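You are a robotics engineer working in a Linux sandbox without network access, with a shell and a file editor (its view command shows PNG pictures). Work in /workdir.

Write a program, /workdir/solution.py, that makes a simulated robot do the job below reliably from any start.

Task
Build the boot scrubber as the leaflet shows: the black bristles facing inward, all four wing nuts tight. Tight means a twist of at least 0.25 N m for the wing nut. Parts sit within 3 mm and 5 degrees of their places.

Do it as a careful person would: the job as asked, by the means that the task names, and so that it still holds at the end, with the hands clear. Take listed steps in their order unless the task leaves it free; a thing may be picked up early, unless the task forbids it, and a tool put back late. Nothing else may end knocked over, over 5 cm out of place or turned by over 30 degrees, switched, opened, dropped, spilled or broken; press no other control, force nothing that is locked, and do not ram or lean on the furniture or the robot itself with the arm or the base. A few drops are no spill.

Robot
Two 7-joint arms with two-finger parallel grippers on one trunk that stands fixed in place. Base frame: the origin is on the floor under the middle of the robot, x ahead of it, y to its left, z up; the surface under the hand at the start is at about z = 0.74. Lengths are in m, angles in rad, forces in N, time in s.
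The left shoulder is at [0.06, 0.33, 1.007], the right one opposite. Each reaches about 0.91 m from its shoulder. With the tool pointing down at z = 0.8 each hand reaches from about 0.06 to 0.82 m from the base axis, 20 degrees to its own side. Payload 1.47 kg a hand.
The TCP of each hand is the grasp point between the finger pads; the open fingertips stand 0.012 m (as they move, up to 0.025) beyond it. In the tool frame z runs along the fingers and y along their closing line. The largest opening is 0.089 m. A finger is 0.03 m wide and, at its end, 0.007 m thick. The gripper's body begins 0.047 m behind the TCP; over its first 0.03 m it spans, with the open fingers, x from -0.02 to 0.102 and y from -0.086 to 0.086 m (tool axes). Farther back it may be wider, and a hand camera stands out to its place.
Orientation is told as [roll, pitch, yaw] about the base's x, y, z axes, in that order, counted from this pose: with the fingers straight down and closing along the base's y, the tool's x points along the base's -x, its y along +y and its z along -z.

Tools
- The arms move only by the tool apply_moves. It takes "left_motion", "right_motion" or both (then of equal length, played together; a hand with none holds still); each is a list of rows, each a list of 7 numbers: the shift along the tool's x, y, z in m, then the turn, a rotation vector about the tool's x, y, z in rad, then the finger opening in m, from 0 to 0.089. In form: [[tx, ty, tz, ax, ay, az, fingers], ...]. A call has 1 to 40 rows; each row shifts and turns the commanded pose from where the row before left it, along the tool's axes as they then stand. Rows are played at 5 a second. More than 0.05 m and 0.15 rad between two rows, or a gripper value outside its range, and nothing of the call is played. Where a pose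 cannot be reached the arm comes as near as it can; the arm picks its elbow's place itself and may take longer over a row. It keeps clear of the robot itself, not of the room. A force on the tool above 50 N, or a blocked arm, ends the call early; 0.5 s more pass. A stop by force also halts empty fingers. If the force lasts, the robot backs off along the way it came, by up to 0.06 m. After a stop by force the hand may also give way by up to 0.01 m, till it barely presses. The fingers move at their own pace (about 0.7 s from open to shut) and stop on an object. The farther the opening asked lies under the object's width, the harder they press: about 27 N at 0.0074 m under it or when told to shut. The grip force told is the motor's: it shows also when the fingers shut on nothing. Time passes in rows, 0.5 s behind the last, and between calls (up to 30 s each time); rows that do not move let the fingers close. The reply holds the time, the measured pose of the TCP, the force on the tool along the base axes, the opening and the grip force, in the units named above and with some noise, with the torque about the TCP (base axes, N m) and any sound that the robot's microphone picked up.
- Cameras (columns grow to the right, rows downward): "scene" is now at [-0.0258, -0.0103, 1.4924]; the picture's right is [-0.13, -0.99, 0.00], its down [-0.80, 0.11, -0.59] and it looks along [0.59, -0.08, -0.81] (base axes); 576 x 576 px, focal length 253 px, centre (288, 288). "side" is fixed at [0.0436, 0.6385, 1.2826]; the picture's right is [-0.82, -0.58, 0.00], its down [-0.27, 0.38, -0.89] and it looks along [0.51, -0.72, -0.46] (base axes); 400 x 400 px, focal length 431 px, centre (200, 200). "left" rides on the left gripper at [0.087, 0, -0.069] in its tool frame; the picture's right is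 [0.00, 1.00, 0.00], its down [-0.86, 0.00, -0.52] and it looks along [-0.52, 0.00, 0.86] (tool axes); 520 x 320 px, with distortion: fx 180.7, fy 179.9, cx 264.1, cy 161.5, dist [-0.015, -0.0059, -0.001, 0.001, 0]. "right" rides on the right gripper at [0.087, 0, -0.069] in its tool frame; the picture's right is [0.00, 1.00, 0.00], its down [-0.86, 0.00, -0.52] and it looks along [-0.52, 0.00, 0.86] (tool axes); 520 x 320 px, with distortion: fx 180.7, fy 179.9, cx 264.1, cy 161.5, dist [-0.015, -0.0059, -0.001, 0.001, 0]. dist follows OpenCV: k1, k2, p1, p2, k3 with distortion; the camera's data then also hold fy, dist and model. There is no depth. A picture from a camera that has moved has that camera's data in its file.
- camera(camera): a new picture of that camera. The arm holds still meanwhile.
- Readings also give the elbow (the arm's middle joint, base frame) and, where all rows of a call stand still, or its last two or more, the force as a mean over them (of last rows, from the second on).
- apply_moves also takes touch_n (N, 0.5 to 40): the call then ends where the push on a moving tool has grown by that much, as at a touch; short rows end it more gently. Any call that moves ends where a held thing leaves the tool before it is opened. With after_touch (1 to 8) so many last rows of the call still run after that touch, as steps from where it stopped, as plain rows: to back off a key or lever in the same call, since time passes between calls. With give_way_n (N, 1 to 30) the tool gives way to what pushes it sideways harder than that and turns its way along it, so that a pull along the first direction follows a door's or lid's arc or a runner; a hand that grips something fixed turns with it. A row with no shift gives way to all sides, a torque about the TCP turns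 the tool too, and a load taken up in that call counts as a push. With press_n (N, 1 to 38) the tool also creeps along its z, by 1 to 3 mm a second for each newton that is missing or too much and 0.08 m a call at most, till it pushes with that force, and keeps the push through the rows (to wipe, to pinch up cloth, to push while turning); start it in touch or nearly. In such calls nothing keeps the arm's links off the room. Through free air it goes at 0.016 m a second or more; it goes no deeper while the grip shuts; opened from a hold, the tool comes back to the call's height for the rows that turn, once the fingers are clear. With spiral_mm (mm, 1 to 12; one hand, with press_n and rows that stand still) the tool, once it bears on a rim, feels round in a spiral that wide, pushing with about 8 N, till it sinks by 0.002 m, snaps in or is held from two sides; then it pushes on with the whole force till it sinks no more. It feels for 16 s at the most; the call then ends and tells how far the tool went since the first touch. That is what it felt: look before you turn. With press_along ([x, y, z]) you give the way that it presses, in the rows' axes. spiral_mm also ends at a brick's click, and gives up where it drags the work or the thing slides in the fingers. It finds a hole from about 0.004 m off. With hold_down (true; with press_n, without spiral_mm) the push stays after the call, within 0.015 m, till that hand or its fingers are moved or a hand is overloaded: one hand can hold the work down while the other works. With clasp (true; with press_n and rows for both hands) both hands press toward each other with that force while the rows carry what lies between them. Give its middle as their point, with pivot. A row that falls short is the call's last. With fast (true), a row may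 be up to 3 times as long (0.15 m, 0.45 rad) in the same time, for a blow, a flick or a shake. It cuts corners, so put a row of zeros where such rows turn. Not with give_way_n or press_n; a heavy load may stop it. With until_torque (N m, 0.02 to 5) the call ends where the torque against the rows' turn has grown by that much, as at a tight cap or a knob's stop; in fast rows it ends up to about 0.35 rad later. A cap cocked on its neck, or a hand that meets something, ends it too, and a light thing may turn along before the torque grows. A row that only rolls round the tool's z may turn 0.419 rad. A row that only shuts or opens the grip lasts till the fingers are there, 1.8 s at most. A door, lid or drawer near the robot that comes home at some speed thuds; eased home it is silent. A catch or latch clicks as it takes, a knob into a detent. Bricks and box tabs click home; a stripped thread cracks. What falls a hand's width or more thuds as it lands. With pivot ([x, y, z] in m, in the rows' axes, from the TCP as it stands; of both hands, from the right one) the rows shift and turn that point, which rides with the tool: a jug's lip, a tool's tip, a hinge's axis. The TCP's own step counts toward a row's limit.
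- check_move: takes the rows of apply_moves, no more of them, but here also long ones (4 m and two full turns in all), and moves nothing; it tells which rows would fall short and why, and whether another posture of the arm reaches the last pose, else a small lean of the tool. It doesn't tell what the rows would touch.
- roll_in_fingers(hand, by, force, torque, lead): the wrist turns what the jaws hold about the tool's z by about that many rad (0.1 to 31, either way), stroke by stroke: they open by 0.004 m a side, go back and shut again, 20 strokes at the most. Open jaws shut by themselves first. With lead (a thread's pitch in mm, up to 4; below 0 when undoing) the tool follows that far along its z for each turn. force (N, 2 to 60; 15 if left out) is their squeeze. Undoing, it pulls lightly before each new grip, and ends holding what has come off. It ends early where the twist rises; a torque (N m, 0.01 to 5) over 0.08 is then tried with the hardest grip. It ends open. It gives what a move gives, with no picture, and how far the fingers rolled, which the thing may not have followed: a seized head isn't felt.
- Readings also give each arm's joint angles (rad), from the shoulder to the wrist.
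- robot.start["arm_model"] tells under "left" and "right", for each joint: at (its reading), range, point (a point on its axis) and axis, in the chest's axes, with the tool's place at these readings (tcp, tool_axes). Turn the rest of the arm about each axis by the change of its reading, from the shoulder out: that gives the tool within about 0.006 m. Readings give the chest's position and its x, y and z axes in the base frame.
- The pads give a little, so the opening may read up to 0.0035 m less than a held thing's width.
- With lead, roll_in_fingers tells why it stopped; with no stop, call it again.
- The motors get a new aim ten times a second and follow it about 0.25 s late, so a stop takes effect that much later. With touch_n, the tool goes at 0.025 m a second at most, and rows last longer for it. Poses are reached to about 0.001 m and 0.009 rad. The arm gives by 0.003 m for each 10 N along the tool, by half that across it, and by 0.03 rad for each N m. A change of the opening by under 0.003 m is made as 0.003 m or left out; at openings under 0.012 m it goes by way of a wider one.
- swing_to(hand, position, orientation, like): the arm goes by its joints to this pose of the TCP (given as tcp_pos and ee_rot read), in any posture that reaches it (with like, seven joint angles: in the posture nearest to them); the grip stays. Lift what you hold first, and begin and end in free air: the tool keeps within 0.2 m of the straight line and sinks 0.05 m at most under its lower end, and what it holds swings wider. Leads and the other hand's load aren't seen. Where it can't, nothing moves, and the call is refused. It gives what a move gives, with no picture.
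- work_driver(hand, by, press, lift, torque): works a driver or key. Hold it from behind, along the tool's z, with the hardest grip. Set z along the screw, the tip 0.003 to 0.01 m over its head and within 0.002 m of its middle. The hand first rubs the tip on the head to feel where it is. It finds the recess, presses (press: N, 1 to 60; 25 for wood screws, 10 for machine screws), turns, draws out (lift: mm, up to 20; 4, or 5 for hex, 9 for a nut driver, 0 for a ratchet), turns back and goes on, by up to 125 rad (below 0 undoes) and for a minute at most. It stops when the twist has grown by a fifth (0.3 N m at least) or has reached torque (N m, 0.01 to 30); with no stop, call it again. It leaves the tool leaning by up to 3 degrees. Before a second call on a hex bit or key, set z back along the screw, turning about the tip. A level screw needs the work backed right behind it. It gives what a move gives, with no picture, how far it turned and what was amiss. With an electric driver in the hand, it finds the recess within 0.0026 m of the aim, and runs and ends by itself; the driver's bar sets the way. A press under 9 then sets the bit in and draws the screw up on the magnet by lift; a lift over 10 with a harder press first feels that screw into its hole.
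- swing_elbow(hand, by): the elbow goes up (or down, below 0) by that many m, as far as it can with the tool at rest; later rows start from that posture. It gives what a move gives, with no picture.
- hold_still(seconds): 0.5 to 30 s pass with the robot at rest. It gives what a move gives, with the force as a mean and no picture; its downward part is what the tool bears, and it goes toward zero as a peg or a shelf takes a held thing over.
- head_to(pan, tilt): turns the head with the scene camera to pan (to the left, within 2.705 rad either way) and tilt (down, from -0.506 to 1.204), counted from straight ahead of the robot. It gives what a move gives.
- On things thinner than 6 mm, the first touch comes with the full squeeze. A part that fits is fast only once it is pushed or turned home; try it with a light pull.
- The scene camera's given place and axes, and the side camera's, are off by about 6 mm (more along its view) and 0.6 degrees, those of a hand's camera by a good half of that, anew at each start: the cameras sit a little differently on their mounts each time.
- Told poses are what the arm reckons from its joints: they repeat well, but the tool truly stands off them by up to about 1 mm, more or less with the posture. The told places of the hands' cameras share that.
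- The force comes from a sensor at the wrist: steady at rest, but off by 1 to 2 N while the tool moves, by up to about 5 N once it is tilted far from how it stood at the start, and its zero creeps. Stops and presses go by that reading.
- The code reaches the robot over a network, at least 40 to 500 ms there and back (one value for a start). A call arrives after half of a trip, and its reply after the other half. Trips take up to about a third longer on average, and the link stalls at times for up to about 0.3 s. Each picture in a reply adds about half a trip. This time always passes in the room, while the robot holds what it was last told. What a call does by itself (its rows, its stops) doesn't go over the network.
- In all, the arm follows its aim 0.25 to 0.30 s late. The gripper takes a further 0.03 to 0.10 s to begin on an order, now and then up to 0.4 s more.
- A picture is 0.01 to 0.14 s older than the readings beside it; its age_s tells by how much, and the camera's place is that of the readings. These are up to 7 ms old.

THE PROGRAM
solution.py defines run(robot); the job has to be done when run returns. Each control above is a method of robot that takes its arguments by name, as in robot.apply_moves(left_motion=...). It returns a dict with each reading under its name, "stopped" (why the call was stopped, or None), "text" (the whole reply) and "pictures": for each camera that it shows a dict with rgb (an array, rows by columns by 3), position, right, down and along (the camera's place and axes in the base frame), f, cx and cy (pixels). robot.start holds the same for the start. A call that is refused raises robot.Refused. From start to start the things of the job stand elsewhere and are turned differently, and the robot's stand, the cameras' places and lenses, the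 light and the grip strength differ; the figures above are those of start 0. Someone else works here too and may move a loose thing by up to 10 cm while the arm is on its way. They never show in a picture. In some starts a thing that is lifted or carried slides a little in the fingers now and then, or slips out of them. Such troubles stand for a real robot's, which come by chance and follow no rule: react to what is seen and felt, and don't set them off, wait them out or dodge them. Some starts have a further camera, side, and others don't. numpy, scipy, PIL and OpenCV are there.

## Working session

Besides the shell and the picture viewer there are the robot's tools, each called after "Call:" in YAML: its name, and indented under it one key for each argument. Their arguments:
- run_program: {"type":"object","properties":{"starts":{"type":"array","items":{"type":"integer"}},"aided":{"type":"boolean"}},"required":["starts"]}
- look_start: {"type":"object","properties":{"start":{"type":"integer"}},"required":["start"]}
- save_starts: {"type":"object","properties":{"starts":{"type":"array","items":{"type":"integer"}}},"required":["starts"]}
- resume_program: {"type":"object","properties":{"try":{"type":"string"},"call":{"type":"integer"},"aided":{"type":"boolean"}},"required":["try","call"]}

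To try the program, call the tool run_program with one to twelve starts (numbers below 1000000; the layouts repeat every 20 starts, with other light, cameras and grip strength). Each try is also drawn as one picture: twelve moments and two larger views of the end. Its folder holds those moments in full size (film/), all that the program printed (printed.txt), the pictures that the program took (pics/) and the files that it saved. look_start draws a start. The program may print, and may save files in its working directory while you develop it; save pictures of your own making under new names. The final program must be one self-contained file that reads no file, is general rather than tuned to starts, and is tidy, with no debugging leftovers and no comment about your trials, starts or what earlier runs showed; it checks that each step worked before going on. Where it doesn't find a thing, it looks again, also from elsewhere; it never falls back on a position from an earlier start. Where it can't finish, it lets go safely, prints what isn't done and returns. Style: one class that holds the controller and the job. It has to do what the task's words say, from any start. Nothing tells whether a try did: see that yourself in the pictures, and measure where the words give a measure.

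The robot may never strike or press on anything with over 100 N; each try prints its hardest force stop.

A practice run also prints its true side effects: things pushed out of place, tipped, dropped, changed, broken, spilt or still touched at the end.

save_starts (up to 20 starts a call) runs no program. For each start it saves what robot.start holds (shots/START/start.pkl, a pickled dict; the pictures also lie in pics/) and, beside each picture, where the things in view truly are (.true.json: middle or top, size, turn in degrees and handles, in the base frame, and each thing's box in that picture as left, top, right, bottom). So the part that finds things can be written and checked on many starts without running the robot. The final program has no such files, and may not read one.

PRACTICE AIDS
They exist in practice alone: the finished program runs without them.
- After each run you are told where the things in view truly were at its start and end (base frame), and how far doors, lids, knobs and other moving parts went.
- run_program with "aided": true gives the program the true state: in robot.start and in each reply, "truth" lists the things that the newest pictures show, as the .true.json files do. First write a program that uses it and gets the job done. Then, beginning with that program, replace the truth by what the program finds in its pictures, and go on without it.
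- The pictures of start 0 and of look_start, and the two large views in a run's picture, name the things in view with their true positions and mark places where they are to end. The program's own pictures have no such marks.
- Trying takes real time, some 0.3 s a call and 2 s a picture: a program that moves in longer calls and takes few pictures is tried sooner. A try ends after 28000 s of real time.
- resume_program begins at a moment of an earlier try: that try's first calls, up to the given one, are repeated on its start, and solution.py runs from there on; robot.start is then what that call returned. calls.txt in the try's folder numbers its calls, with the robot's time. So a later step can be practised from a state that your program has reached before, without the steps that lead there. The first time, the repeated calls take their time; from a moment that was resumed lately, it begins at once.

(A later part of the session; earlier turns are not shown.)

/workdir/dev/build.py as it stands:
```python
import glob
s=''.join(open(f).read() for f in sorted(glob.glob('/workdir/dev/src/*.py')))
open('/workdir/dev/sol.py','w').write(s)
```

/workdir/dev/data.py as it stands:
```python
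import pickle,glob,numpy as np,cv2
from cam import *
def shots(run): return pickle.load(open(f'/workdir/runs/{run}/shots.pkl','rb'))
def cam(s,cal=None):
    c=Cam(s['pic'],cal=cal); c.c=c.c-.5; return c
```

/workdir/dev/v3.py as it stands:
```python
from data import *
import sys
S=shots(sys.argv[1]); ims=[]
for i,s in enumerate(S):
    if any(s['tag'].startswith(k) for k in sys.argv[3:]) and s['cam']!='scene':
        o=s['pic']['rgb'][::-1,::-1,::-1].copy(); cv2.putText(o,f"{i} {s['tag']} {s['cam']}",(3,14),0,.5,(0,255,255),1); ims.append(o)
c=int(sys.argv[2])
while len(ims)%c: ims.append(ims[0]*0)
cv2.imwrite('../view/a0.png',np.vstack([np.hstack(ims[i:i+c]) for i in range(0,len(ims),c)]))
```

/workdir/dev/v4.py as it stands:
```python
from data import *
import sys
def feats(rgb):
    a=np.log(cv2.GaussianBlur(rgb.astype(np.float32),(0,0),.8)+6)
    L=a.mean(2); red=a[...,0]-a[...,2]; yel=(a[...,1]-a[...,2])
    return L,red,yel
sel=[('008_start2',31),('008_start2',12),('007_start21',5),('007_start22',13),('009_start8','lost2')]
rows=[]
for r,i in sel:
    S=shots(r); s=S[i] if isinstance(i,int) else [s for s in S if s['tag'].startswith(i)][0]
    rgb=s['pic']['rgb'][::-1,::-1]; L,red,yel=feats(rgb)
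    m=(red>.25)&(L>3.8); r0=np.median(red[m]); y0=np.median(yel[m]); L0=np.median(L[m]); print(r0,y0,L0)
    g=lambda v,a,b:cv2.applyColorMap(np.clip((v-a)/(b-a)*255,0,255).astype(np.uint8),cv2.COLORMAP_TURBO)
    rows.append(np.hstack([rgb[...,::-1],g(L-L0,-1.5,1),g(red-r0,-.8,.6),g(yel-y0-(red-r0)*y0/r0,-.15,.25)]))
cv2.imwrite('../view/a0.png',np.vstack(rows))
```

```bash
cd /workdir; sed -n 120,215p runs/010_start0/log.txt | cut -c1-190 | grep -v "STOP\|track_frame"
```

```text
 159 p 45    318    measure_hold = True  mud bar<0.3923 0.2115 0.7545 y-101.2 t4.6> hold<0.0032 0.0000 -0.0554 y-0.1 t4.6> ERR[ 0.5 -0.7 -9. ] tt0 cpu0.1 sup [0.75, 0.67, 0.75, 0.71, 0.77, 0
 159 p 45    318   pick = True  mud bar<0.3923 0.2115 0.7545 y-101.2 t4.6> hold<0.0032 0.0000 -0.0554 y-0.1 t4.6> cpu0.2
 159 p 45    318   > insert mud bar<0.3923 0.2115 0.7545 y-101.2 t4.6> plan(left c2.0 seat0 ax1 off0 w0.006 op0.032 gc0.7 <0.3923 0.2150 0.7906 y79.3 t180.0> tw4.9 -> <0.4791 -0.1512 0.7996 
 160 p 45    327    carry_to = True  mud bar<0.4794 -0.1514 0.7887 y179.1 t0.1> hold<0.0032 0.0000 -0.0554 y-0.1 t4.6> cpu0.1
 161 p 46    327    measure_hold = True  mud bar<0.4808 -0.1512 0.7888 y179.0 t2.6> hold<0.0018 -0.0002 -0.0554 y-0.2 t7.1> ERR[ 1.9 -0.2 -8.7] tt4 cpu0.0 sup [0.89] 1
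 165 p 46    333      play 10 {'touch_n': 7} z0.8123 w0.0059 F [0.7, -0.5, -2.4] T [0.01, 0.04, 0.02] tw4.02
 166 p 47    333    measure_hold = True  mud bar<0.4799 -0.1504 0.7561 y178.7 t0.8> hold<0.0018 -0.0006 -0.0564 y-0.1 t7.7> ERR[ 3.   0.3 -9.4] tt7 cpu0.0 sup [0.86] 1
 167 p 47    336      play 5 {'touch_n': 14} z0.8123 w0.0059 F [1.1, -0.9, -2.3] T [0.0, -0.01, -0.03] tw4.02
 168 p 48    336    measure_hold = True  mud bar<0.4796 -0.1508 0.7556 y178.7 t0.8> hold<0.0021 -0.0005 -0.0569 y-0.2 t8.2> ERR[ 2.9  0.2 -9.9] tt7 cpu0.0 sup [0.81] 1
 169 p 48    338      play 5 {'touch_n': 14} z0.8121 w0.0059 F [0.5, -0.5, -2.6] T [0.01, -0.11, 0.0] tw4.02
 170 p 49    338    measure_hold = True  mud bar<0.4797 -0.1508 0.7550 y178.6 t1.4> hold<0.0024 -0.0004 -0.0573 y-0.2 t9.3> ERR[  3.3   0.1 -10.5] tt7 cpu0.0 sup [0.97] 1
 171 p 49    340      play 5 {'touch_n': 14} z0.8118 w0.0059 F [0.6, 0.0, -2.6] T [0.06, 0.14, -0.03] tw4.02
 172 p 50    340    measure_hold = True  mud bar<0.4793 -0.1510 0.7548 y178.6 t1.9> hold<0.0033 -0.0005 -0.0571 y-0.2 t10.4> ERR[  3.   -0.1 -10.7] tt7 cpu0.0 sup [0.95] 1
 173 p 50    342      play 5 {'touch_n': 14} z0.8109 w0.0059 F [-2.5, 3.8, 9.0] T [0.19, 0.37, -0.06] tw4.03
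 174 p 51    342    measure_hold = True  mud bar<0.4790 -0.1510 0.7545 y178.6 t1.8> hold<0.0046 -0.0004 -0.0565 y-0.2 t11.6> ERR[  2.7  -0.  -11. ] tt7 cpu0.0 sup [0.89] 1
 175 p 51    345      play 5 {'touch_n': 14} z0.8103 w0.0059 F [-5.9, 8.8, 19.6] T [0.32, 0.18, -0.14] tw4.04
 176 p 52    345    measure_hold = True  mud bar<0.4790 -0.1512 0.7543 y178.6 t1.2> hold<0.0061 -0.0005 -0.0559 y-0.2 t13.2> ERR[  1.5  -0.2 -11.2] tt7 cpu0.0 sup [0.95] 1
 177 p 52    347      play 4 {'touch_n': 14} z0.8055 w0.0059 F [-7.1, 10.7, 23.8] T [0.37, 0.07, -0.27] tw4.05
 178 p 53    347    measure_hold = True  mud bar<0.4782 -0.1513 0.7503 y178.8 t1.7> hold<0.0087 -0.0006 -0.0547 y-0.2 t11.8> ERR[ -0.4  -0.1 -14.3] tt7 cpu0.0 sup [0.95] 1
 179 p 53    348      play 3 {'touch_n': 14} z0.7914 w0.0059 F [0.2, -0.5, -2.1] T [-0.01, -0.03, -0.02] tw4.04
 180 p 54    348    measure_hold = True  mud bar<0.4768 -0.1503 0.7342 y178.7 t2.7> hold<0.0097 -0.0006 -0.0565 y-0.2 t14.6> ERR[ -0.1   0.5 -18.4] tt0 cpu0.0 sup [0.95] 1
 180 p 54    348   insert = True  mud bar<0.4768 -0.1503 0.7342 y178.7 t2.7> hold<0.0097 -0.0006 -0.0565 y-0.2 t14.6> cpu0.6
 184 p 55    354   is_seated = False  mud bar<0.4770 -0.1504 0.7329 y178.8 t3.8> ERR[  0.5   0.4 -18.7] tt0 cpu0.0 sup [0.97] 1
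 184 p 55    354   plan_mounting = plan(right c2.3 seat0 ax1 off0 w0.006 op0.019 gc1.3 <0.4785 -0.1508 0.7827 y-1.2 t179.5> tw3.6 -> <0.4780 -0.1510 0.7988 y-1.2 t176.3> tw3.6)  mud bar<0.47
 189 p 57    371    recognise = <0.4866 -0.1497 0.7481 y179.0 t0.0>  cpu0.4 sup [0.78, 0.61] 2
 189 p 57    371   inspect = True  mud bar<0.4866 -0.1497 0.7481 y179.0 t0.0> ERR[ 8.6  1.3 -3.4] tt0 cpu0.5
 192 p 57    371   plan_mounting = plan(right c1.1 seat0 ax1 off0 w0.006 op0.032 gc0.7 <0.4866 -0.1497 0.7987 y-1.0 t180.0> tw3.6 -> <0.4798 -0.1510 0.7996 y-1.2 t180.0> tw3.6)  mud bar<0.48
 192 p 57    371   > pick mud bar<0.4866 -0.1497 0.7481 y179.0 t0.0> plan(right c1.1 seat0 ax1 off0 w0.006 op0.032 gc0.7 <0.4866 -0.1497 0.7987 y-1.0 t180.0> tw3.6 -> <0.4798 -0.1510 0.7996 
 194 p 58    376    track = True  mud bar<0.4860 -0.1510 0.7480 y178.7 t0.0> ERR[ 8.  -0.  -3.5] tt0 cpu0.0 sup [0.8] 1
 195 p 58    378      play 2 {'touch_n': 6} z0.8240 w0.0315 F [-0.2, -0.2, 0.2] T [0.02, -0.03, 0.0] tw3.56
 199 p 58    384      play 5 {'touch_n': 6} z0.7990 w0.0315 F [-0.3, -0.2, -0.1] T [0.03, -0.04, 0.0] tw3.56
 205 p 59    391    measure_hold = True  mud bar<0.4838 -0.1514 0.7621 y178.2 t2.2> hold<0.0020 0.0000 -0.0560 y-0.1 t2.2> ERR[ 6.6 -0.6 -9.4] tt0 cpu0.1 sup [0.76, 0.79, 0.78, 0.83] 4
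 205 p 59    391   pick = True  mud bar<0.4838 -0.1514 0.7621 y178.2 t2.2> hold<0.0020 0.0000 -0.0560 y-0.1 t2.2> cpu0.1
 205 p 59    391   > insert mud bar<0.4838 -0.1514 0.7621 y178.2 t2.2> plan(right c1.1 seat0 ax1 off0 w0.006 op0.032 gc0.7 <0.4866 -0.1497 0.7987 y-1.0 t180.0> tw3.6 -> <0.4798 -0.1510 0.799
 206 p 59    393    carry_to = True  mud bar<0.4803 -0.1502 0.7887 y178.8 t0.3> hold<0.0020 0.0000 -0.0560 y-0.1 t2.2> cpu0.0
 207 p 60    393    measure_hold = True  mud bar<0.4784 -0.1501 0.7841 y178.4 t6.3> hold<0.0041 -0.0001 -0.0605 y-0.6 t4.5> ERR[  2.9   0.  -13.5] tt2 cpu0.1 sup [0.76, 0.74, 0.67, 0.82] 4
 211 p 60    400      play 10 {'touch_n': 7} z0.8107 w0.0059 F [1.7, -0.5, 3.6] T [0.04, 0.22, -0.03] tw3.54
 212 p 61    400    measure_hold = True  mud bar<0.4791 -0.1516 0.7574 y178.9 t13.9> hold<0.0045 0.0001 -0.0539 y0.1 t8.9> ERR[ 6.5 -0.9 -8.8] tt12 cpu0.4 sup [0.71, 0.64, 0.62, 0.75, 0.6, 0
 213 p 61    403      play 8 {'touch_n': 14} z0.8103 w0.0059 F [-0.5, 0.0, -0.4] T [0.0, -0.19, 0.01] tw3.59
 214 p 62    403    measure_hold = True  mud bar<0.4816 -0.1504 0.7400 y178.4 t6.9> hold<0.0066 -0.0009 -0.0700 y-0.3 t12.3> ERR[  8.3   0.8 -27.7] tt13 cpu0.1 sup [0.63, 0.69, 0.64, 0.64, 0
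 214 p 62    403   insert = True  mud bar<0.4816 -0.1504 0.7400 y178.4 t6.9> hold<0.0066 -0.0009 -0.0700 y-0.3 t12.3> cpu0.7
 218 p 63    408   is_seated = False  mud bar<0.4812 -0.1510 0.7397 y178.4 t6.5> ERR[  7.8   0.1 -26. ] tt12 cpu0.0 sup [0.94] 1
 218 p 63    408   plan_mounting = plan(right c1.8 seat0 ax1 off0 w0.006 op0.019 gc0.6 <0.4838 -0.1507 0.7793 y-1.5 t179.4> tw3.6 -> <0.4766 -0.1510 0.7887 y-1.3 t173.6> tw3.6)  mud bar<0.48
 222 p 65    416    recognise = <0.4720 -0.1510 0.7610 y178.8 t12.3>  cpu0.4 sup [0.59, 0.93] 2
 222 p 65    416   inspect = True  mud bar<0.4720 -0.1510 0.7610 y178.8 t12.3> ERR[ 0.7  0.4 -5. ] tt12 cpu0.5
 223 p 65    416   plan_mounting = plan(right c0.9 seat0 ax1 off0 w0.006 op0.032 gc0.0 <0.4768 -0.1503 0.7990 y-0.9 t178.7> tw3.6 -> <0.4752 -0.1510 0.7871 y-1.3 t167.8> tw3.6)  mud bar<0.47
 223 p 65    416   > pick mud bar<0.4720 -0.1510 0.7610 y178.8 t12.3> plan(right c0.9 seat0 ax1 off0 w0.006 op0.032 gc0.0 <0.4768 -0.1503 0.7990 y-0.9 t178.7> tw3.6 -> <0.4752 -0.1510 0.7871
 225 p 66    422    track = True  mud bar<0.4710 -0.1516 0.7614 y178.8 t12.4> ERR[-0.2 -0.5 -4.6] tt12 cpu0.0 sup [0.99] 1
 226 p 66    423      play 2 {'touch_n': 6} z0.8514 w0.0318 F [-0.1, 0.0, 0.2] T [-0.01, -0.01, 0.0] tw3.58
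 230 p 66    430      play 10 {'touch_n': 6} z0.7998 w0.0318 F [-0.1, -0.1, 0.1] T [0.01, -0.01, 0.0] tw3.57
 236 p 67    437    measure_hold = True  mud bar<0.4673 -0.1512 0.7706 y179.1 t14.8> hold<0.0098 -0.0001 -0.0485 y0.4 t14.8> ERR[ -3.9  -0.1 -15.7] tt12 cpu0.0 sup [1.0] 1
 236 p 67    437   pick = True  mud bar<0.4673 -0.1512 0.7706 y179.1 t14.8> hold<0.0098 -0.0001 -0.0485 y0.4 t14.8> cpu0.1
 236 p 67    437   > insert mud bar<0.4673 -0.1512 0.7706 y179.1 t14.8> plan(right c0.9 seat0 ax1 off0 w0.006 op0.032 gc0.0 <0.4768 -0.1503 0.7990 y-0.9 t178.7> tw3.6 -> <0.4752 -0.1510 0.78
 237 p 67    440    carry_to = True  mud bar<0.4776 -0.1505 0.7883 y178.8 t0.2> hold<0.0098 -0.0001 -0.0485 y0.4 t14.8> cpu0.0
 238 p 68    440    measure_hold = True  mud bar<0.4798 -0.1511 0.7885 y178.8 t0.4> hold<0.0076 0.0004 -0.0489 y0.4 t15.2> ERR[  2.9  -0.1 -15. ] tt3 cpu0.0 sup [0.9] 1
 242 p 68    447      play 9 {'touch_n': 7} z0.7965 w0.0059 F [0.2, -0.3, -2.4] T [-0.03, -0.05, 0.0] tw3.64
 243 p 69    447    measure_hold = True  mud bar<0.4770 -0.1502 0.7495 y179.4 t2.3> hold<0.0103 -0.0001 -0.0459 y0.5 t17.5> ERR[ -0.2  -0.3 -13. ] tt3 cpu0.0 sup [0.88] 1
 244 p 69    449      play 3 {'touch_n': 14} z0.7941 w0.0059 F [-0.4, -0.5, -2.5] T [0.01, 0.04, 0.05] tw3.66
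 245 p 70    449    measure_hold = True  mud bar<0.4774 -0.1491 0.7440 y179.1 t2.5> hold<0.0124 -0.0020 -0.0486 y0.9 t19.2> ERR[  0.1   1.2 -16.5] tt5 cpu0.0 sup [0.94] 1
 245 p 70    449   insert = True  mud bar<0.4774 -0.1491 0.7440 y179.1 t2.5> hold<0.0124 -0.0020 -0.0486 y0.9 t19.2> cpu0.2
 249 p 71    454   is_seated = False  mud bar<0.4776 -0.1494 0.7459 y178.8 t3.3> ERR[ 0.6  0.9 -5.6] tt0 cpu0.0 sup [1.0] 1
 249 p 71    454   plan_mounting = plan(right c1.2 seat0 ax1 off0 w0.006 op0.032 gc0.7 <0.4786 -0.1510 0.7960 y-1.3 t178.2> tw3.6 -> <0.4784 -0.1512 0.7990 y-1.1 t177.3> tw3.6)  mud bar<0.47
 253 p 73    462    recognise = <0.4790 -0.1506 0.7474 y-1.2 t0.0>  cpu0.4 sup [0.89, 0.87] 2
 253 p 73    462   inspect = True  mud bar<0.4790 -0.1506 0.7474 y-1.2 t0.0> ERR[ 1.   0.4 -4.1] tt0 cpu0.5
 256 p 73    462   plan_mounting = plan(right c0.9 seat0 ax1 off0 w0.006 op0.032 gc0.7 <0.4790 -0.1506 0.7980 y-1.2 t180.0> tw3.6 -> <0.4798 -0.1512 0.7996 y-1.1 t180.0> tw3.6)  mud bar<0.47
 256 p 73    462   > pick mud bar<0.4790 -0.1506 0.7474 y-1.2 t0.0> plan(right c0.9 seat0 ax1 off0 w0.006 op0.032 gc0.7 <0.4790 -0.1506 0.7980 y-1.2 t180.0> tw3.6 -> <0.4798 -0.1512 0.7996 y
 258 p 74    467    track = True  mud bar<0.4777 -0.1513 0.7475 y-1.6 t0.1> ERR[-0.3 -0.3 -4. ] tt0 cpu0.0 sup [0.81] 1
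 259 p 74    469      play 2 {'touch_n': 6} z0.8234 w0.0325 F [-0.2, 0.0, 0.1] T [-0.02, -0.03, 0.0] tw3.57
 263 p 74    475      play 5 {'touch_n': 6} z0.7983 w0.0325 F [-0.4, -0.1, 0.1] T [0.0, -0.06, 0.0] tw3.57
 269 p 75    481    measure_hold = True  mud bar<0.4755 -0.1509 0.7669 y-1.4 t4.5> hold<0.0024 0.0001 -0.0512 y-179.7 t4.5> ERR[-0.7 -0.3 -4.7] tt0 cpu0.1 sup [0.75, 0.7, 0.84] 3
 269 p 75    481   pick = True  mud bar<0.4755 -0.1509 0.7669 y-1.4 t4.5> hold<0.0024 0.0001 -0.0512 y-179.7 t4.5> cpu0.1
 269 p 75    481   > insert mud bar<0.4755 -0.1509 0.7669 y-1.4 t4.5> plan(right c0.9 seat0 ax1 off0 w0.006 op0.032 gc0.7 <0.4790 -0.1506 0.7980 y-1.2 t180.0> tw3.6 -> <0.4798 -0.1512 0.7996
 270 p 75    484    carry_to = True  mud bar<0.4800 -0.1510 0.7877 y-1.2 t0.3> hold<0.0024 0.0001 -0.0512 y-179.7 t4.5> cpu0.0
 271 p 76    484    measure_hold = True  mud bar<0.4815 -0.1512 0.7870 y-1.3 t2.3> hold<0.0009 0.0002 -0.0519 y-179.9 t2.0> ERR[ 0.6 -0.3 -5.5] tt4 cpu0.0 sup [0.99] 1
```

```bash
cd /workdir; ls runs | head -30; grep -l "until_torque" runs/00*/solution.py | head; grep -n -i "torque" dev/v5.py dev/v4.py dev/v3.py | head -20
```

```text
002_start1
003_start0
004_start0
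005_start0
006_start10
006_start11
006_start15
006_start4
006_start6
006_start9
007_start20
007_start21
007_start22
007_start23
007_start25
007_start27
007_start28
007_start32
007_start33
007_start34
007_start36
007_start37
008_start2
008_start4
009_start1
009_start12
009_start13
009_start14
009_start16
009_start2
runs/005_start0/solution.py
```

```bash
cd /workdir; for s in 2 3 5; do echo == $s; grep "play.*touch_n': \(7\|14\)\|insert =\|is_seated\|> mount" runs/010_start$s/log.txt | cut -c1-150 | head -42; done
```

```text
== 2
  30 p 12     86  > mount sole brush
  54 p 17    127      play 8 {'touch_n': 7} z0.7788 w0.0504 F [-0.6, 0.6, 0.4] T [0.07, -0.11, 0.07] tw3.47
  55 p 18    127   insert = True  sole brush<0.5000 0.1052 0.7484 y171.4 t0.7> hold<0.0014 0.0002 -0.0304 y-0.3 t0.9> cpu0.2
  59 p 19    133   is_seated = False  sole brush<0.5001 0.1053 0.7454 y171.8 t1.9> ERR[-0.6 -0.  -6.6] tt0 cpu0.0 sup [0.91] 1
  78 p 23    164   insert = False  sole brush<0.5018 0.1047 0.7400 y0.0 t0.0> cpu0.0
 102 p 28    201      play 8 {'touch_n': 7} z0.7774 w0.0501 F [-0.8, 0.3, 1.5] T [0.01, -0.24, 0.03] tw3.46
 103 p 29    201   insert = True  sole brush<0.5002 0.1059 0.7477 y-8.2 t0.5> hold<0.0005 0.0002 -0.0297 y180.0 t1.2> cpu0.2
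 107 p 30    206   is_seated = False  sole brush<0.4997 0.1058 0.7457 y-8.0 t1.2> ERR[ 0.2 -0.2 -6.3] tt0 cpu0.0 sup [0.86] 1
 131 p 35    243      play 8 {'touch_n': 7} z0.7779 w0.0501 F [0.2, 0.0, 1.6] T [-0.15, -0.25, -0.01] tw3.46
 132 p 36    243   insert = True  sole brush<0.5005 0.1050 0.7471 y-8.5 t1.2> hold<-0.0005 0.0005 -0.0308 y-179.9 t2.8> cpu0.6
 136 p 37    249   is_seated = True  sole brush<0.5001 0.1055 0.7466 y-8.8 t1.4> ERR[-0.4 -0.3 -5.5] tt0 cpu0.0 sup [0.95] 1
 136 p 37    249  > mount sole brush
 161 p 42    298      play 8 {'touch_n': 7} z0.7849 w0.0501 F [-0.2, 0.1, -1.4] T [-0.08, 0.01, 0.04] tw3.99
 163 p 43    300      play 5 {'touch_n': 14} z0.7844 w0.0501 F [-0.8, -0.8, 0.1] T [-0.03, -0.01, -0.02] tw3.99
 165 p 44    302      play 4 {'touch_n': 14} z0.7845 w0.0501 F [-0.4, -0.4, 0.0] T [-0.01, -0.01, 0.01] tw3.99
 167 p 45    304      play 4 {'touch_n': 14} z0.7843 w0.0501 F [-0.6, -0.5, 0.3] T [-0.04, 0.01, 0.0] tw3.99
 169 p 46    306      play 5 {'touch_n': 14} z0.7842 w0.0501 F [-0.7, -0.7, 0.7] T [-0.03, 0.0, 0.03] tw3.99
 171 p 47    308      play 5 {'touch_n': 14} z0.7845 w0.0501 F [-1.8, -1.6, 1.6] T [0.02, -0.07, 0.08] tw4.00
 173 p 48    310      play 5 {'touch_n': 14} z0.7840 w0.0501 F [-1.2, -0.7, 0.2] T [0.02, -0.03, 0.01] tw4.00
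 175 p 49    311      play 5 {'touch_n': 14} z0.7842 w0.0501 F [-0.7, -0.2, 0.8] T [-0.02, -0.02, 0.01] tw4.00
 177 p 50    313      play 5 {'touch_n': 14} z0.7837 w0.0501 F [-1.0, -0.9, 0.5] T [-0.01, -0.01, 0.01] tw4.00
 179 p 51    315      play 5 {'touch_n': 14} z0.7833 w0.0501 F [-0.6, -0.4, 0.6] T [0.0, -0.02, 0.0] tw4.00
 179 p 51    315   insert = False  sole brush<0.4921 0.0441 0.7566 y171.5 t0.6> hold<0.0000 0.0004 -0.0271 y-0.2 t2.5> cpu0.8
 236 p 62    415      play 8 {'touch_n': 7} z0.8005 w0.0501 F [-0.4, 1.2, -0.7] T [-0.05, 0.02, -0.05] tw3.58
 242 p 63    422      play 8 {'touch_n': 7} z0.7850 w0.0501 F [-1.6, 1.7, 5.1] T [0.18, 0.02, 0.02] tw3.58
 244 p 64    425      play 4 {'touch_n': 14} z0.7852 w0.0501 F [-3.0, 2.1, 13.4] T [0.48, -0.05, 0.11] tw3.58
 246 p 65    427      play 3 {'touch_n': 14} z0.7851 w0.0501 F [-6.3, 3.0, 19.7] T [0.74, -0.01, 0.22] tw3.57
 248 p 66    429      play 3 {'touch_n': 14} z0.7849 w0.0501 F [-7.4, 2.6, 25.4] T [0.96, -0.05, 0.36] tw3.58
 250 p 67    431      play 3 {'touch_n': 14} z0.7844 w0.0501 F [-8.5, 3.7, 30.2] T [1.14, -0.04, 0.26] tw3.58
 251 p 68    431   insert = True  sole brush<0.4916 0.0447 0.7486 y-8.3 t1.2> hold<-0.0009 -0.0001 -0.0359 y179.8 t4.4> cpu2.5
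 255 p 69    438   is_seated = True  sole brush<0.4902 0.0444 0.7490 y-7.8 t1.4> ERR[-0.5 -0.1 -3. ] tt0 cpu0.0 sup [1.0] 1
 255 p 69    438  > mount mud bar
 280 p 74    479      play 9 {'touch_n': 7} z0.8117 w0.0060 F [0.1, 1.1, -2.9] T [-0.04, -0.07, 0.0] tw2.00
 282 p 75    481      play 4 {'touch_n': 14} z0.8117 w0.0060 F [-0.8, -0.7, -2.9] T [-0.1, -0.03, -0.02] tw1.95
 284 p 76    483      play 4 {'touch_n': 14} z0.8097 w0.0060 F [0.1, 7.5, -3.1] T [0.28, -0.08, -0.07] tw1.86
 286 p 77    485      play 4 {'touch_n': 14} z0.8088 w0.0060 F [0.2, 7.6, -2.0] T [0.31, -0.1, -0.05] tw1.78
 288 p 78    487      play 4 {'touch_n': 14} z0.8078 w0.0060 F [2.3, -2.5, -0.8] T [0.09, -0.17, 0.02] tw1.71
 289 p 79    487   insert = True  mud bar<0.3862 0.0848 0.7472 y81.7 t2.3> hold<0.0162 0.0002 -0.0612 y-0.1 t33.9> cpu0.9
 293 p 80    493   is_seated = False  mud bar<0.3864 0.0845 0.7465 y81.7 t2.2> ERR[ -0.7  -8.3 -19. ] tt7 cpu0.0 sup [0.91] 1
 318 p 85    532      play 10 {'touch_n': 7} z0.8018 w0.0060 F [0.5, 0.4, -1.7] T [-0.07, 0.01, -0.03] tw2.12
 320 p 86    534      play 7 {'touch_n': 14} z0.8021 w0.0060 F [-0.1, 0.4, 0.4] T [0.03, 0.06, 0.04] tw2.15
 322 p 87    537      play 9 {'touch_n': 14} z0.8002 w0.0060 F [-1.5, 0.7, -0.2] T [0.05, 0.1, 0.01] tw2.19
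== 3
  30 p 12     89  > mount sole brush
  75 p 21    165      play 8 {'touch_n': 7} z0.7771 w0.0505 F [0.4, -0.2, 0.4] T [0.1, 0.05, 0.02] tw3.89
  76 p 22    165   insert = True  sole brush<0.4573 0.0624 0.7498 y-171.1 t0.7> hold<-0.0002 0.0001 -0.0273 y-0.1 t1.1> cpu0.2
  80 p 23    170   is_seated = True  sole brush<0.4570 0.0630 0.7497 y-171.2 t0.5> ERR[ 0.2  1.  -2.3] tt0 cpu0.0 sup [0.98] 1
  80 p 23    170  > mount sole brush
 106 p 28    220      play 8 {'touch_n': 7} z0.7844 w0.0499 F [0.2, 0.0, -0.8] T [-0.04, 0.11, 0.01] tw3.69
 108 p 29    223      play 5 {'touch_n': 14} z0.7837 w0.0499 F [0.5, -0.5, -0.2] T [0.02, 0.12, -0.01] tw3.68
 110 p 30    225      play 6 {'touch_n': 14} z0.7839 w0.0499 F [-0.4, -0.9, 0.6] T [0.04, 0.05, 0.01] tw3.68
 112 p 31    227      play 5 {'touch_n': 14} z0.7841 w0.0499 F [-0.2, 0.3, 0.6] T [0.03, 0.08, 0.02] tw3.69
 114 p 32    229      play 5 {'touch_n': 14} z0.7842 w0.0499 F [0.2, -0.3, 0.7] T [0.06, 0.14, 0.01] tw3.69
 116 p 33    232      play 6 {'touch_n': 14} z0.7838 w0.0499 F [-0.4, -0.8, 0.7] T [0.02, 0.12, -0.01] tw3.68
 118 p 34    234      play 5 {'touch_n': 14} z0.7835 w0.0499 F [0.2, -0.1, -0.2] T [-0.03, 0.15, 0.0] tw3.68
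 120 p 35    236      play 5 {'touch_n': 14} z0.7832 w0.0499 F [0.2, -1.0, -0.2] T [0.02, 0.15, 0.02] tw3.67
 122 p 36    238      play 5 {'touch_n': 14} z0.7829 w0.0499 F [0.6, -0.3, -0.5] T [-0.01, 0.14, 0.0] tw3.67
 124 p 37    241      play 4 {'touch_n': 14} z0.7830 w0.0499 F [0.2, -0.6, -0.4] T [0.0, 0.16, 0.0] tw3.67
 124 p 37    241   insert = False  sole brush<0.4679 0.0017 0.7548 y-171.3 t1.2> hold<-0.0200 -0.0004 -0.0281 y0.2 t2.1> cpu0.9
 156 p 42    286      play 8 {'touch_n': 7} z0.7932 w0.0505 F [0.0, 0.6, -0.6] T [0.02, 0.01, -0.02] tw3.67
 158 p 43    288      play 4 {'touch_n': 14} z0.7931 w0.0505 F [-1.4, -1.5, 9.1] T [0.16, 0.41, 0.02] tw3.67
 160 p 44    290      play 4 {'touch_n': 14} z0.7930 w0.0505 F [-4.2, -6.2, 19.6] T [0.29, 0.47, 0.01] tw3.67
 162 p 45    293      play 4 {'touch_n': 14} z0.7927 w0.0505 F [-3.9, -9.1, 27.8] T [0.38, 0.49, 0.29] tw3.68
 164 p 46    295      play 4 {'touch_n': 14} z0.7848 w0.0499 F [-0.9, -2.2, 0.9] T [0.06, 0.04, 0.08] tw3.68
 165 p 47    295   insert = True  sole brush<0.4683 0.0014 0.7457 y-171.2 t1.8> hold<0.0004 -0.0001 -0.0391 y0.3 t0.9> cpu0.4
 169 p 48    300   is_seated = False  sole brush<0.4680 0.0010 0.7461 y-170.9 t1.4> ERR[ 0.5  0.2 -6. ] tt0 cpu0.0 sup [0.89] 1
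 220 p 56    380      play 8 {'touch_n': 7} z0.7933 w0.0505 F [0.6, -0.1, -0.2] T [0.07, 0.03, 0.0] tw3.97
 222 p 57    382      play 4 {'touch_n': 14} z0.7921 w0.0505 F [-3.2, 2.4, 8.0] T [0.25, -0.02, 0.06] tw3.97
 224 p 58    384      play 4 {'touch_n': 14} z0.7867 w0.0505 F [-1.5, 2.0, 7.8] T [0.21, 0.06, 0.04] tw3.97
 225 p 59    384   insert = True  sole brush<0.4680 0.0019 0.7501 y8.8 t0.5> hold<-0.0001 0.0002 -0.0366 y179.9 t0.6> cpu0.3
 229 p 60    391   is_seated = True  sole brush<0.4677 0.0021 0.7496 y8.8 t0.5> ERR[ 0.9  1.  -2.4] tt0 cpu0.0 sup [0.95] 1
 229 p 60    391  > mount mud bar
 255 p 65    442      play 10 {'touch_n': 7} z0.7984 w0.0059 F [0.3, -0.4, -0.3] T [0.12, 0.03, 0.0] tw2.29
 257 p 66    445      play 5 {'touch_n': 14} z0.8015 w0.0059 F [-0.5, 9.5, 0.3] T [-0.16, 0.03, -0.11] tw2.22
 259 p 67    448      play 6 {'touch_n': 14} z0.8024 w0.0059 F [0.9, 15.2, -5.8] T [0.21, 0.03, 0.04] tw2.09
 260 p 68    448   insert = True  mud bar<0.3524 0.0156 0.7390 y99.4 t7.7> hold<0.0073 0.0004 -0.0645 y179.8 t26.6> cpu1.1
 264 p 69    454   is_seated = False  mud bar<0.3522 0.0154 0.7381 y99.6 t7.5> ERR[ -1.3   7.3 -13.6] tt0 cpu0.1 sup [0.99] 1
 287 p 73    489   insert = False  mud bar<0.3523 0.0126 0.7400 y0.0 t0.0> cpu0.0
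 312 p 78    539      play 10 {'touch_n': 7} z0.7922 w0.0059 F [0.4, 1.2, 2.3] T [-0.2, 0.05, 0.02] tw2.63
 313 p 79    539   insert = True  mud bar<0.3543 0.0043 0.7367 y99.5 t9.1> hold<-0.0155 0.0005 -0.0534 y0.3 t21.3> cpu1.3
 317 p 80    546   is_seated = False  mud bar<0.3545 0.0043 0.7364 y99.6 t9.1> ERR[  1.1  -3.2 -15.4] tt0 cpu0.0 sup [0.87] 1
 349 p 85    600      play 10 {'touch_n': 7} z0.8108 w0.0059 F [0.6, 0.3, -3.5] T [-0.07, 0.05, 0.01] tw5.51
 351 p 86    602      play 7 {'touch_n': 14} z0.8098 w0.0059 F [0.7, 0.1, 3.1] T [0.23, 0.02, -0.04] tw5.54
 353 p 87    604      play 5 {'touch_n': 14} z0.8093 w0.0059 F [0.2, 0.1, 1.3] T [0.31, 0.09, 0.01] tw5.54
 355 p 88    605      play 6 {'touch_n': 14} z0.8089 w0.0059 F [0.3, -0.6, 2.3] T [0.26, 0.14, -0.07] tw5.54
== 5
  30 p 12     90  > mount sole brush
  54 p 17    141      play 8 {'touch_n': 7} z0.7765 w0.0500 F [0.5, 1.1, 1.5] T [0.1, -0.19, -0.04] tw3.71
  55 p 18    141   insert = True  sole brush<0.4469 0.0804 0.7487 y179.5 t0.2> hold<0.0005 -0.0006 -0.0278 y-0.4 t1.0> cpu0.6
  59 p 19    147   is_seated = True  sole brush<0.4458 0.0805 0.7467 y179.8 t1.1> ERR[-1.5  0.3 -5.4] tt0 cpu0.0 sup [0.92] 1
  59 p 19    147  > mount sole brush
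  85 p 24    197      play 8 {'touch_n': 7} z0.7944 w0.0500 F [-1.0, -0.2, 1.2] T [-0.03, 0.07, 0.02] tw3.91
  91 p 25    205      play 8 {'touch_n': 7} z0.7943 w0.0500 F [-0.9, -0.3, 0.8] T [-0.03, -0.17, -0.03] tw3.90
  97 p 26    212      play 8 {'touch_n': 7} z0.7944 w0.0500 F [0.1, 0.1, 0.6] T [0.04, -0.22, 0.03] tw3.89
 103 p 27    219      play 8 {'touch_n': 7} z0.7941 w0.0500 F [-0.5, 0.0, 0.0] T [0.04, -0.19, 0.01] tw3.89
 109 p 28    227      play 8 {'touch_n': 7} z0.7940 w0.0500 F [-0.4, -0.3, -0.2] T [0.06, -0.04, 0.0] tw3.90
 115 p 29    234      play 8 {'touch_n': 7} z0.7941 w0.0500 F [-0.6, -0.1, 0.0] T [0.01, -0.12, -0.02] tw3.89
 121 p 30    242      play 8 {'touch_n': 7} z0.7938 w0.0500 F [-1.0, -0.2, 0.4] T [0.0, -0.21, -0.03] tw3.89
 127 p 31    249      play 8 {'touch_n': 7} z0.7946 w0.0500 F [-0.3, -3.0, -1.0] T [0.02, -0.11, -0.03] tw3.90
 133 p 32    256      play 8 {'touch_n': 7} z0.7938 w0.0500 F [-1.5, -1.0, 3.3] T [-0.02, 0.14, 0.05] tw3.90
 139 p 33    264      play 8 {'touch_n': 7} z0.7958 w0.0500 F [-0.8, -0.1, -0.8] T [0.03, -0.09, 0.01] tw3.90
 139 p 33    264   insert = False  sole brush<0.4496 0.0175 0.7679 y-0.4 t0.2> hold<-0.0278 -0.0004 -0.0253 y179.9 t1.3> cpu0.7
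```

```bash
cd /workdir; grep -n -B12 -A25 "until_torque" runs/005_start0/solution.py | head -120; cat runs/005_start0/printed.txt | tail -40; ls runs/005_start0
```

```text
5-    x.go('left',[.35,.4,1.05],rpy(0,0,0))
6-    N=np.array([.343,-.233,0])+Rz(np.radians(-80))@[-.0008,0,0]
7-    y=np.radians(10-180)
8-    x.go(h,N+[0,0,.9],rpy(0,0,-1.5),w=.054); x.go(h,N+[0,0,.82],rpy(0,0,y)); x.pic(h)
9-    x.go(h,N+[0,0,.7697],pad=1); x.pic(h); x.go(h,N+[0,0,.7697],w=.03,pad=3); x.pic(h)
10-    x.go(h,N+[0,0,.9]); x.pic(h)
11-    S=np.array([.4808,-.0533,0])+Rz(-.0225)@[-.104,-.0525,0]
12-    x.go(h,S+[0,0,.9],rpy(0,0,-1.5),pad=1); x.pic(h)
13-    x.go(h,S+[0,0,.9],rpy(0,0,-.3),pad=1); x.pic(h)
14-    x.go(h,S+[0,0,.882],pad=1); x.pic(h)
15-    x.go(h,S+[0,0,.868],n=14,touch_n=3); print(x.last['text']); x.pic(h)
16-    for k in range(4):
17:        x.call('apply_moves',h,right_motion=[[0,0,0,0,0,np.pi/8,.03]]*4,press_n=4,until_torque=.3); x.pic(h)
18-        if k==0: print(x.last['text'])
19-        if k==1:
20-            x.call('apply_moves',h,right_motion=[[0,0,0,0,0,0,.052]]); x.pic(h)
21-            x.call('apply_moves',h,right_motion=[[0,0,0,0,0,-np.pi/8,.052]]*8); x.pic(h)
22-            x.call('apply_moves',h,right_motion=[[0,0,0,0,0,0,.03]])
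23-    x.truth(h,['nut'])
24-    pickle.dump(x.shots,open('shots.pkl','wb'))
right_grip_force: 26.9
right_joint angles: [0.841, -0.14, -0.216, 2.475, -0.044, 0.805, -2.183]
right_elbow: [0.075, -0.33, 1.304]
right joints allow a turn about the tool's z of: [5.236, -0.873]
chest position: [0.0001, 0.0, 1.0071]
chest axes: [[1.0, 0.0, 0.0], [0.0, 1.0, 0.0], [0.0, 0.0, 1.0]]
head pan, tilt: [-0.133, 0.937]
stopped in row 9 (right hand): the force on the tool changed by as much as was asked; the commanded pose now lies on the row's line, as far along as the tool got
apply_moves t=27.7 r [ 0.3744 -0.104   0.8689] err [-1.  -0.7 -6.6] [   -3.     2. -1567.] F [-2.2, -1.3, 1.4] T [-0.03, 0.07, 0.03] w 0.0409 26.8 q7 -0.641  {}
t: 27.7
left_tcp_pos: [0.35, 0.4001, 1.0504]
left_ee_rot: [0.0, 0.0, 0.0]
left_force: [-0.1, 0.1, 0.0]
left_wrist_torque: [-0.02, -0.02, 0.01]
left_width: 0.0889
left_grip_force: 0.1
left_joint angles: [0.518, -0.754, -0.525, 2.337, -0.353, 1.492, -2.993]
left_elbow: [-0.073, 0.4361, 1.252]
right_tcp_pos: [0.3744, -0.104, 0.8689]
right_ee_rot: [-0.005, -0.003, -1.869]
right_force: [-2.2, -1.3, 1.4]
right_wrist_torque: [-0.03, 0.07, 0.03]
right_width: 0.0409
right_grip_force: 26.8
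right_joint angles: [0.707, -0.122, -0.086, 2.48, -0.012, 0.789, -0.641]
right_elbow: [0.0748, -0.3232, 1.304]
right joints allow a turn about the tool's z of: [3.665, -2.443]
chest position: [0.0, 0.0, 1.0071]
chest axes: [[1.0, 0.0, 0.0001], [0.0, 1.0, 0.0], [-0.0001, 0.0, 1.0]]
head pan, tilt: [-0.133, 0.937]
apply_moves t=29.8 r [ 0.3743 -0.1038  0.8685] err [-1.1 -0.5 -7. ] [   -2.    -3. -3140.] F [-4.8, -3.3, 4.1] T [0.0, 0.03, 0.04] w 0.0409 27.1 q7 0.915  {}
apply_moves t=31.7 r [ 0.3744 -0.1038  0.8686] err [-1.  -0.5 -6.9] [  -0.    0. 3140.] F [-0.1, 0.1, 0.0] T [-0.02, -0.01, 0.0] w 0.0522 0.1 q7 0.918  {}
apply_moves t=34.5 r [ 0.3755 -0.1037  0.8679] err [ 0.1 -0.4 -7.6] [ 2. -1.  3.] F [0.1, -0.1, -0.2] T [0.01, 0.02, 0.0] w 0.0522 0.0 q7 -2.204  {}
apply_moves t=36.0 r [ 0.3754 -0.1041  0.8681] err [ 0.  -0.8 -7.4] [1. 2. 0.] F [-0.8, -2.2, 0.7] T [0.0, 0.01, 0.0] w 0.0409 26.8 q7 -2.199  {}
apply_moves t=37.7 r [ 0.3743 -0.1046  0.8675] err [-1.1 -1.3 -8. ] [   -3.    -2. -1562.] F [-3.8, -4.2, 3.5] T [-0.01, 0.01, 0.05] w 0.0409 27.2 q7 -0.653  {}
apply_moves t=39.8 r [ 0.3738 -0.1036  0.8673] err [-1.6 -0.3 -8.2] [   -6.    -5. -3136.] F [-6.1, -3.8, 4.5] T [0.0, 0.01, 0.04] w 0.0409 26.5 q7 0.902  {}
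   truth {'name': 'wing nut', 'centre': [0.663, -0.006, 0.751], 'size': [0.041, 0.018, 0.021], 'yaw': -67.0, 'tilt': 0, 'foot_top_z': [0.74, 0.761]}
   truth {'name': 'wing nut', 'centre': [0.347, -0.342, 0.751], 'size': [0.041, 0.018, 0.021], 'yaw': 59.0, 'tilt': 0, 'foot_top_z': [0.74, 0.761]}
   truth {'name': 'wing nut', 'centre': [0.375, -0.104, 0.849], 'size': [0.041, 0.018, 0.021], 'yaw': 73.0, 'tilt': 0, 'foot_top_z': [0.838, 0.86]}
   truth {'name': 'wing nut', 'centre': [0.408, -0.5, 0.751], 'size': [0.041, 0.018, 0.021], 'yaw': 67.0, 'tilt': 0, 'foot_top_z': [0.74, 0.761]}
calls.txt
film
film.png
pics
printed.txt
shots.pkl
solution.py
```

```bash
cd /workdir; awk '$1>=296 && $1<=360' runs/010_start0/log.txt | cut -c1-200 | grep -v "STOP\|plan_mounting\|> pick\|> insert" | sed 's/cpu.*//' | head -50; cat dev/tl.py
```

```text
 298 p 82    527    measure_hold = True  side brush<0.7002 -0.3753 0.7560 y149.6 t0.1> hold<-0.0008 -0.0137 -0.0278 y0.1 t0.2> ERR[ 0.2 -0.4 -4. ] tt0 
 298 p 82    527   pick = True  side brush<0.7002 -0.3753 0.7560 y149.6 t0.1> hold<-0.0008 -0.0137 -0.0278 y0.1 t0.2> 
 299 p 82    534    carry_to = True  side brush<0.5857 -0.0437 0.8582 y88.8 t0.3> hold<-0.0008 -0.0137 -0.0278 y0.1 t0.2> 
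 300 p 83    534    measure_hold = True  side brush<0.5856 -0.0434 0.8590 y88.9 t0.4> hold<-0.0005 -0.0137 -0.0271 y0.2 t0.4> ERR[-0.3 -0.2 -3. ] tt0 
 300 p 83    534    track_frame = True frame<0.4813 -0.0410 0.7370 y88.8 t0.0> 
 304 p 83    540      play 17 {'touch_n': 7} z0.8511 w0.0560 F [-0.4, -0.3, 0.6] T [0.01, -0.05, 0.01] tw5.25
 305 p 84    540    measure_hold = True  side brush<0.5858 -0.0419 0.8246 y89.0 t4.8> hold<0.0002 -0.0133 -0.0266 y0.5 t4.5> ERR[-0.5  0.7 -2.7] tt4 
 305 p 84    540    track_frame = True frame<0.4811 -0.0409 0.7370 y88.9 t0.0> 
 306 p 84    543      play 16 {'touch_n': 14} z0.8506 w0.0560 F [0.2, 2.7, 0.3] T [-0.1, -0.06, 0.07] tw5.26
 307 p 85    543    measure_hold = True  side brush<0.5853 -0.0420 0.8251 y89.5 t5.0> hold<0.0002 -0.0128 -0.0256 y0.8 t6.1> ERR[-1.1  0.4 -2.3] tt4 
 307 p 85    543    track_frame = True frame<0.4811 -0.0411 0.7370 y89.0 t0.0> 
 308 p 85    547      play 16 {'touch_n': 14} z0.8156 w0.0560 F [-4.2, -0.1, 3.9] T [0.33, -0.16, 0.25] tw5.29
 309 p 86    547    measure_hold = True  side brush<0.5847 -0.0446 0.7895 y88.9 t1.0> hold<-0.0006 -0.0130 -0.0260 y0.7 t7.1> ERR[-1.  -1.6 -2.3] tt1 
 309 p 86    547    track_frame = True frame<0.4805 -0.0416 0.7370 y88.8 t0.0> 
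 309 p 86    547   insert = True  side brush<0.5847 -0.0446 0.7895 y88.9 t1.0> hold<-0.0006 -0.0130 -0.0260 y0.7 t7.1> 
 313 p 87    553   is_seated = True  side brush<0.5857 -0.0440 0.7883 y88.7 t0.7> ERR[-0.1  0.2 -3.6] tt0 
 313 p 87    553  mount = None  
 313 p 87    553  > mount side brush
 319 p 89    573    recognise = <0.5712 0.3053 0.7361 y-168.4 t0.0>  
 319 p 89    573   inspect = True  side brush<0.5712 0.3053 0.7361 y-168.4 t0.0> ERR[ 0.   0.6 -3.9] tt0 
 322 p 90    578    track = True  side brush<0.5712 0.3054 0.7361 y-168.3 t0.2> ERR[ 0.1  0.7 -3.9] tt0 
 323 p 90    580      play 2 {'touch_n': 6} z0.7970 w0.0815 F [0.1, 0.2, 0.2] T [-0.06, 0.03, 0.01] tw3.43
 327 p 90    586      play 7 {'touch_n': 6} z0.7639 w0.0815 F [0.1, 0.0, 0.2] T [-0.01, 0.03, 0.0] tw3.43
 333 p 91    593    measure_hold = True  side brush<0.5710 0.3059 0.7565 y-168.0 t0.6> hold<-0.0003 -0.0141 -0.0270 y0.0 t0.6> ERR[ 1.   0.1 -3.6] tt1 
 333 p 91    593   pick = True  side brush<0.5710 0.3059 0.7565 y-168.0 t0.6> hold<-0.0003 -0.0141 -0.0270 y0.0 t0.6> 
 334 p 91    600    carry_to = True  side brush<0.3746 -0.0394 0.8573 y-91.7 t0.1> hold<-0.0003 -0.0141 -0.0270 y0.0 t0.6> 
 335 p 92    600    measure_hold = True  side brush<0.3748 -0.0394 0.8575 y-91.7 t0.3> hold<-0.0004 -0.0138 -0.0267 y-0.1 t0.6> ERR[ 0.9  0.3 -3.5] tt0 
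 335 p 92    600    track_frame = True frame<0.4800 -0.0401 0.7370 y88.7 t0.0> 
 339 p 92    607      play 17 {'touch_n': 7} z0.8540 w0.0560 F [1.6, 0.6, -1.6] T [-0.04, 0.02, 0.01] tw5.53
 340 p 93    607    measure_hold = True  side brush<0.3758 -0.0392 0.8286 y-91.1 t2.6> hold<0.0006 -0.0136 -0.0252 y0.2 t2.1> ERR[ 0.7 -0.5 -2.4] tt2 
 340 p 93    607    track_frame = True frame<0.4805 -0.0407 0.7370 y88.7 t0.0> 
 341 p 93    610      play 18 {'touch_n': 14} z0.8498 w0.0560 F [1.4, 0.1, 0.2] T [0.15, 0.05, 0.0] tw5.54
 342 p 94    610    measure_hold = True  side brush<0.3759 -0.0391 0.8245 y-91.4 t4.4> hold<0.0001 -0.0136 -0.0252 y-0.0 t4.4> ERR[ 0.7  0.1 -2.4] tt4 
 342 p 94    610    track_frame = True frame<0.4804 -0.0404 0.7370 y88.7 t0.0> 
 343 p 94    613      play 16 {'touch_n': 14} z0.8493 w0.0560 F [2.8, -4.8, -2.6] T [0.08, 0.06, -0.06] tw5.54
 344 p 95    613    measure_hold = True  side brush<0.3759 -0.0394 0.8241 y-91.2 t4.5> hold<0.0005 -0.0135 -0.0251 y0.2 t5.8> ERR[ 0.7 -0.2 -2.8] tt4 
 344 p 95    613    track_frame = True frame<0.4806 -0.0403 0.7370 y88.7 t0.0> 
 345 p 95    616      play 16 {'touch_n': 14} z0.8492 w0.0560 F [1.4, -3.6, -0.7] T [-0.12, 0.01, -0.01] tw5.55
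 346 p 96    616    measure_hold = True  side brush<0.3759 -0.0395 0.8238 y-91.2 t4.6> hold<0.0006 -0.0134 -0.0253 y0.3 t6.9> ERR[ 0.7 -0.2 -3.1] tt4 
 346 p 96    616    track_frame = True frame<0.4803 -0.0402 0.7370 y88.7 t0.0> 
 347 p 96    620      play 16 {'touch_n': 14} z0.8488 w0.0560 F [2.3, -4.8, -2.6] T [0.0, -0.01, 0.02] tw5.55
 348 p 97    620    measure_hold = True  side brush<0.3760 -0.0395 0.8242 y-91.0 t4.8> hold<0.0005 -0.0132 -0.0246 y0.5 t8.3> ERR[ 0.8 -0.  -2.8] tt4 
 348 p 97    620    track_frame = True frame<0.4803 -0.0400 0.7370 y88.7 t0.0> 
 349 p 97    622      play 16 {'touch_n': 14} z0.8484 w0.0560 F [2.3, -4.8, -1.5] T [0.08, 0.06, 0.02] tw5.56
 350 p 98    622    measure_hold = True  side brush<0.3762 -0.0395 0.8241 y-91.1 t4.6> hold<0.0008 -0.0128 -0.0243 y0.4 t9.3> ERR[ 1.1 -0.1 -2.9] tt4 
 350 p 98    622    track_frame = True frame<0.4808 -0.0401 0.7370 y88.7 t0.0> 
 351 p 98    625      play 16 {'touch_n': 14} z0.8481 w0.0560 F [2.5, -6.1, -3.4] T [-0.2, -0.03, 0.0] tw5.56
 352 p 99    625    measure_hold = True  side brush<0.3758 -0.0392 0.8240 y-91.2 t4.4> hold<0.0008 -0.0132 -0.0242 y0.4 t10.0> ERR[ 0.7  0.  -3. ] tt4 
 352 p 99    625    track_frame = True frame<0.4804 -0.0401 0.7370 y88.7 t0.0> 
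 353 p 99    627      play 16 {'touch_n': 14} z0.8477 w0.0560 F [2.2, -3.3, -1.8] T [0.09, 0.03, -0.01] tw5.57
import build, pickle, glob, sys, time
from sol import *
import sol
np.set_printoptions(precision=2,suppress=True,linewidth=170)
def shots(run): return pickle.load(open(f'/workdir/runs/{run}/shots.pkl','rb'))
def runs(pat): return sorted(r.split('/')[-2] for r in glob.glob(f'/workdir/runs/{pat}/shots.pkl'))
KIND={'scrubber frame':'frame','slotted rest':'rest','scrubber leaflet':'leaflet'}
def truth(T):
    out=[]
    for o in T:
        k=KIND.get(o['name'],o['name'])
        if k not in SHAPES: continue
        y=np.radians(o['yaw'])+{'frame':np.pi/2,'sole brush':np.pi/2,'side brush':-np.pi/2}.get(k,0)
        P=flat(*o['centre'],y); P[:3,3]-=P[:3,:3]@SHAPES[k].middle
        if o['tilt']<3: P[2,3]=o['foot_top_z'][0]
        out.append(Record(kind=k,place=P,tilt=o['tilt'],centre=np.array(o['centre'])))
    return out
def yaw_of(P): return np.arctan2(P[1,0],P[0,0])
def draw(v,things,sc=2,col=(0,255,0),im=None):
    if im is None: im=cv2.resize(v.rgb.astype(np.uint8)[...,::-1].copy(),None,fx=sc,fy=sc,interpolation=cv2.INTER_CUBIC)
    for t in things:
        m=SHAPES[t.kind]; eye=carry(np.linalg.inv(t.place),v.place[:3,3])
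        so=[Record(**{**vars(s),'crisp':True}) for s in m.solids]; S=seams(so,.002 if t.kind!='wing nut' else .0007); p=S.points; a,b=S.faces; s=eye-p
        k=(((a*s).sum(1)*(b*s).sum(1)<0)|(((a*b).sum(1)<.3)&((a*s).sum(1)>0)))&~hidden(p,eye,m.solids)
        for u in (project(v,carry(t.place,p[k]))+.5)*sc-.5:
            x,y=np.round(u).astype(int)
            if 0<=x<im.shape[1] and 0<=y<im.shape[0]: im[y,x]=col
    return im
def tile(ims,c,name='a0'):
    H=max(i.shape[0] for i in ims); W=max(i.shape[1] for i in ims); M=np.zeros((-(-len(ims)//c)*H,c*W,3),np.uint8)
    for k,i in enumerate(ims): M[k//c*H:k//c*H+i.shape[0],k%c*W:k%c*W+i.shape[1]]=i
    cv2.imwrite(f'/workdir/view/{name}.png',M)
def label(im,t): im=np.ascontiguousarray(im); cv2.putText(im,t,(3,14),0,.5,(0,255,255),1); return im

def blind(v):
    if v.name!='scene': v.blind[188:,60:200]=1; v.blind[188:,320:470]=1; v.blind[285:]=1
    return v

CAL=pickle.load(open('/workdir/dev/cal.pkl','rb'))
def tool_of(read,h): return pose(read[h+'_tcp_pos'],Rotation.from_euler('xyz',read[h+'_ee_rot']).as_matrix()@HAND_DOWN)
def view_of(r,s):
    v=make_view(s['cam'],s['pic'],CAL[(r,s['cam'])][0] if (r,s['cam']) in CAL else np.zeros(6))
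    if s['cam']!='scene': v.tool=tool_of(s['read'],s['cam']); mask_hand(v,v.tool,s['read'][s['cam']+'_width'])
    return v
```

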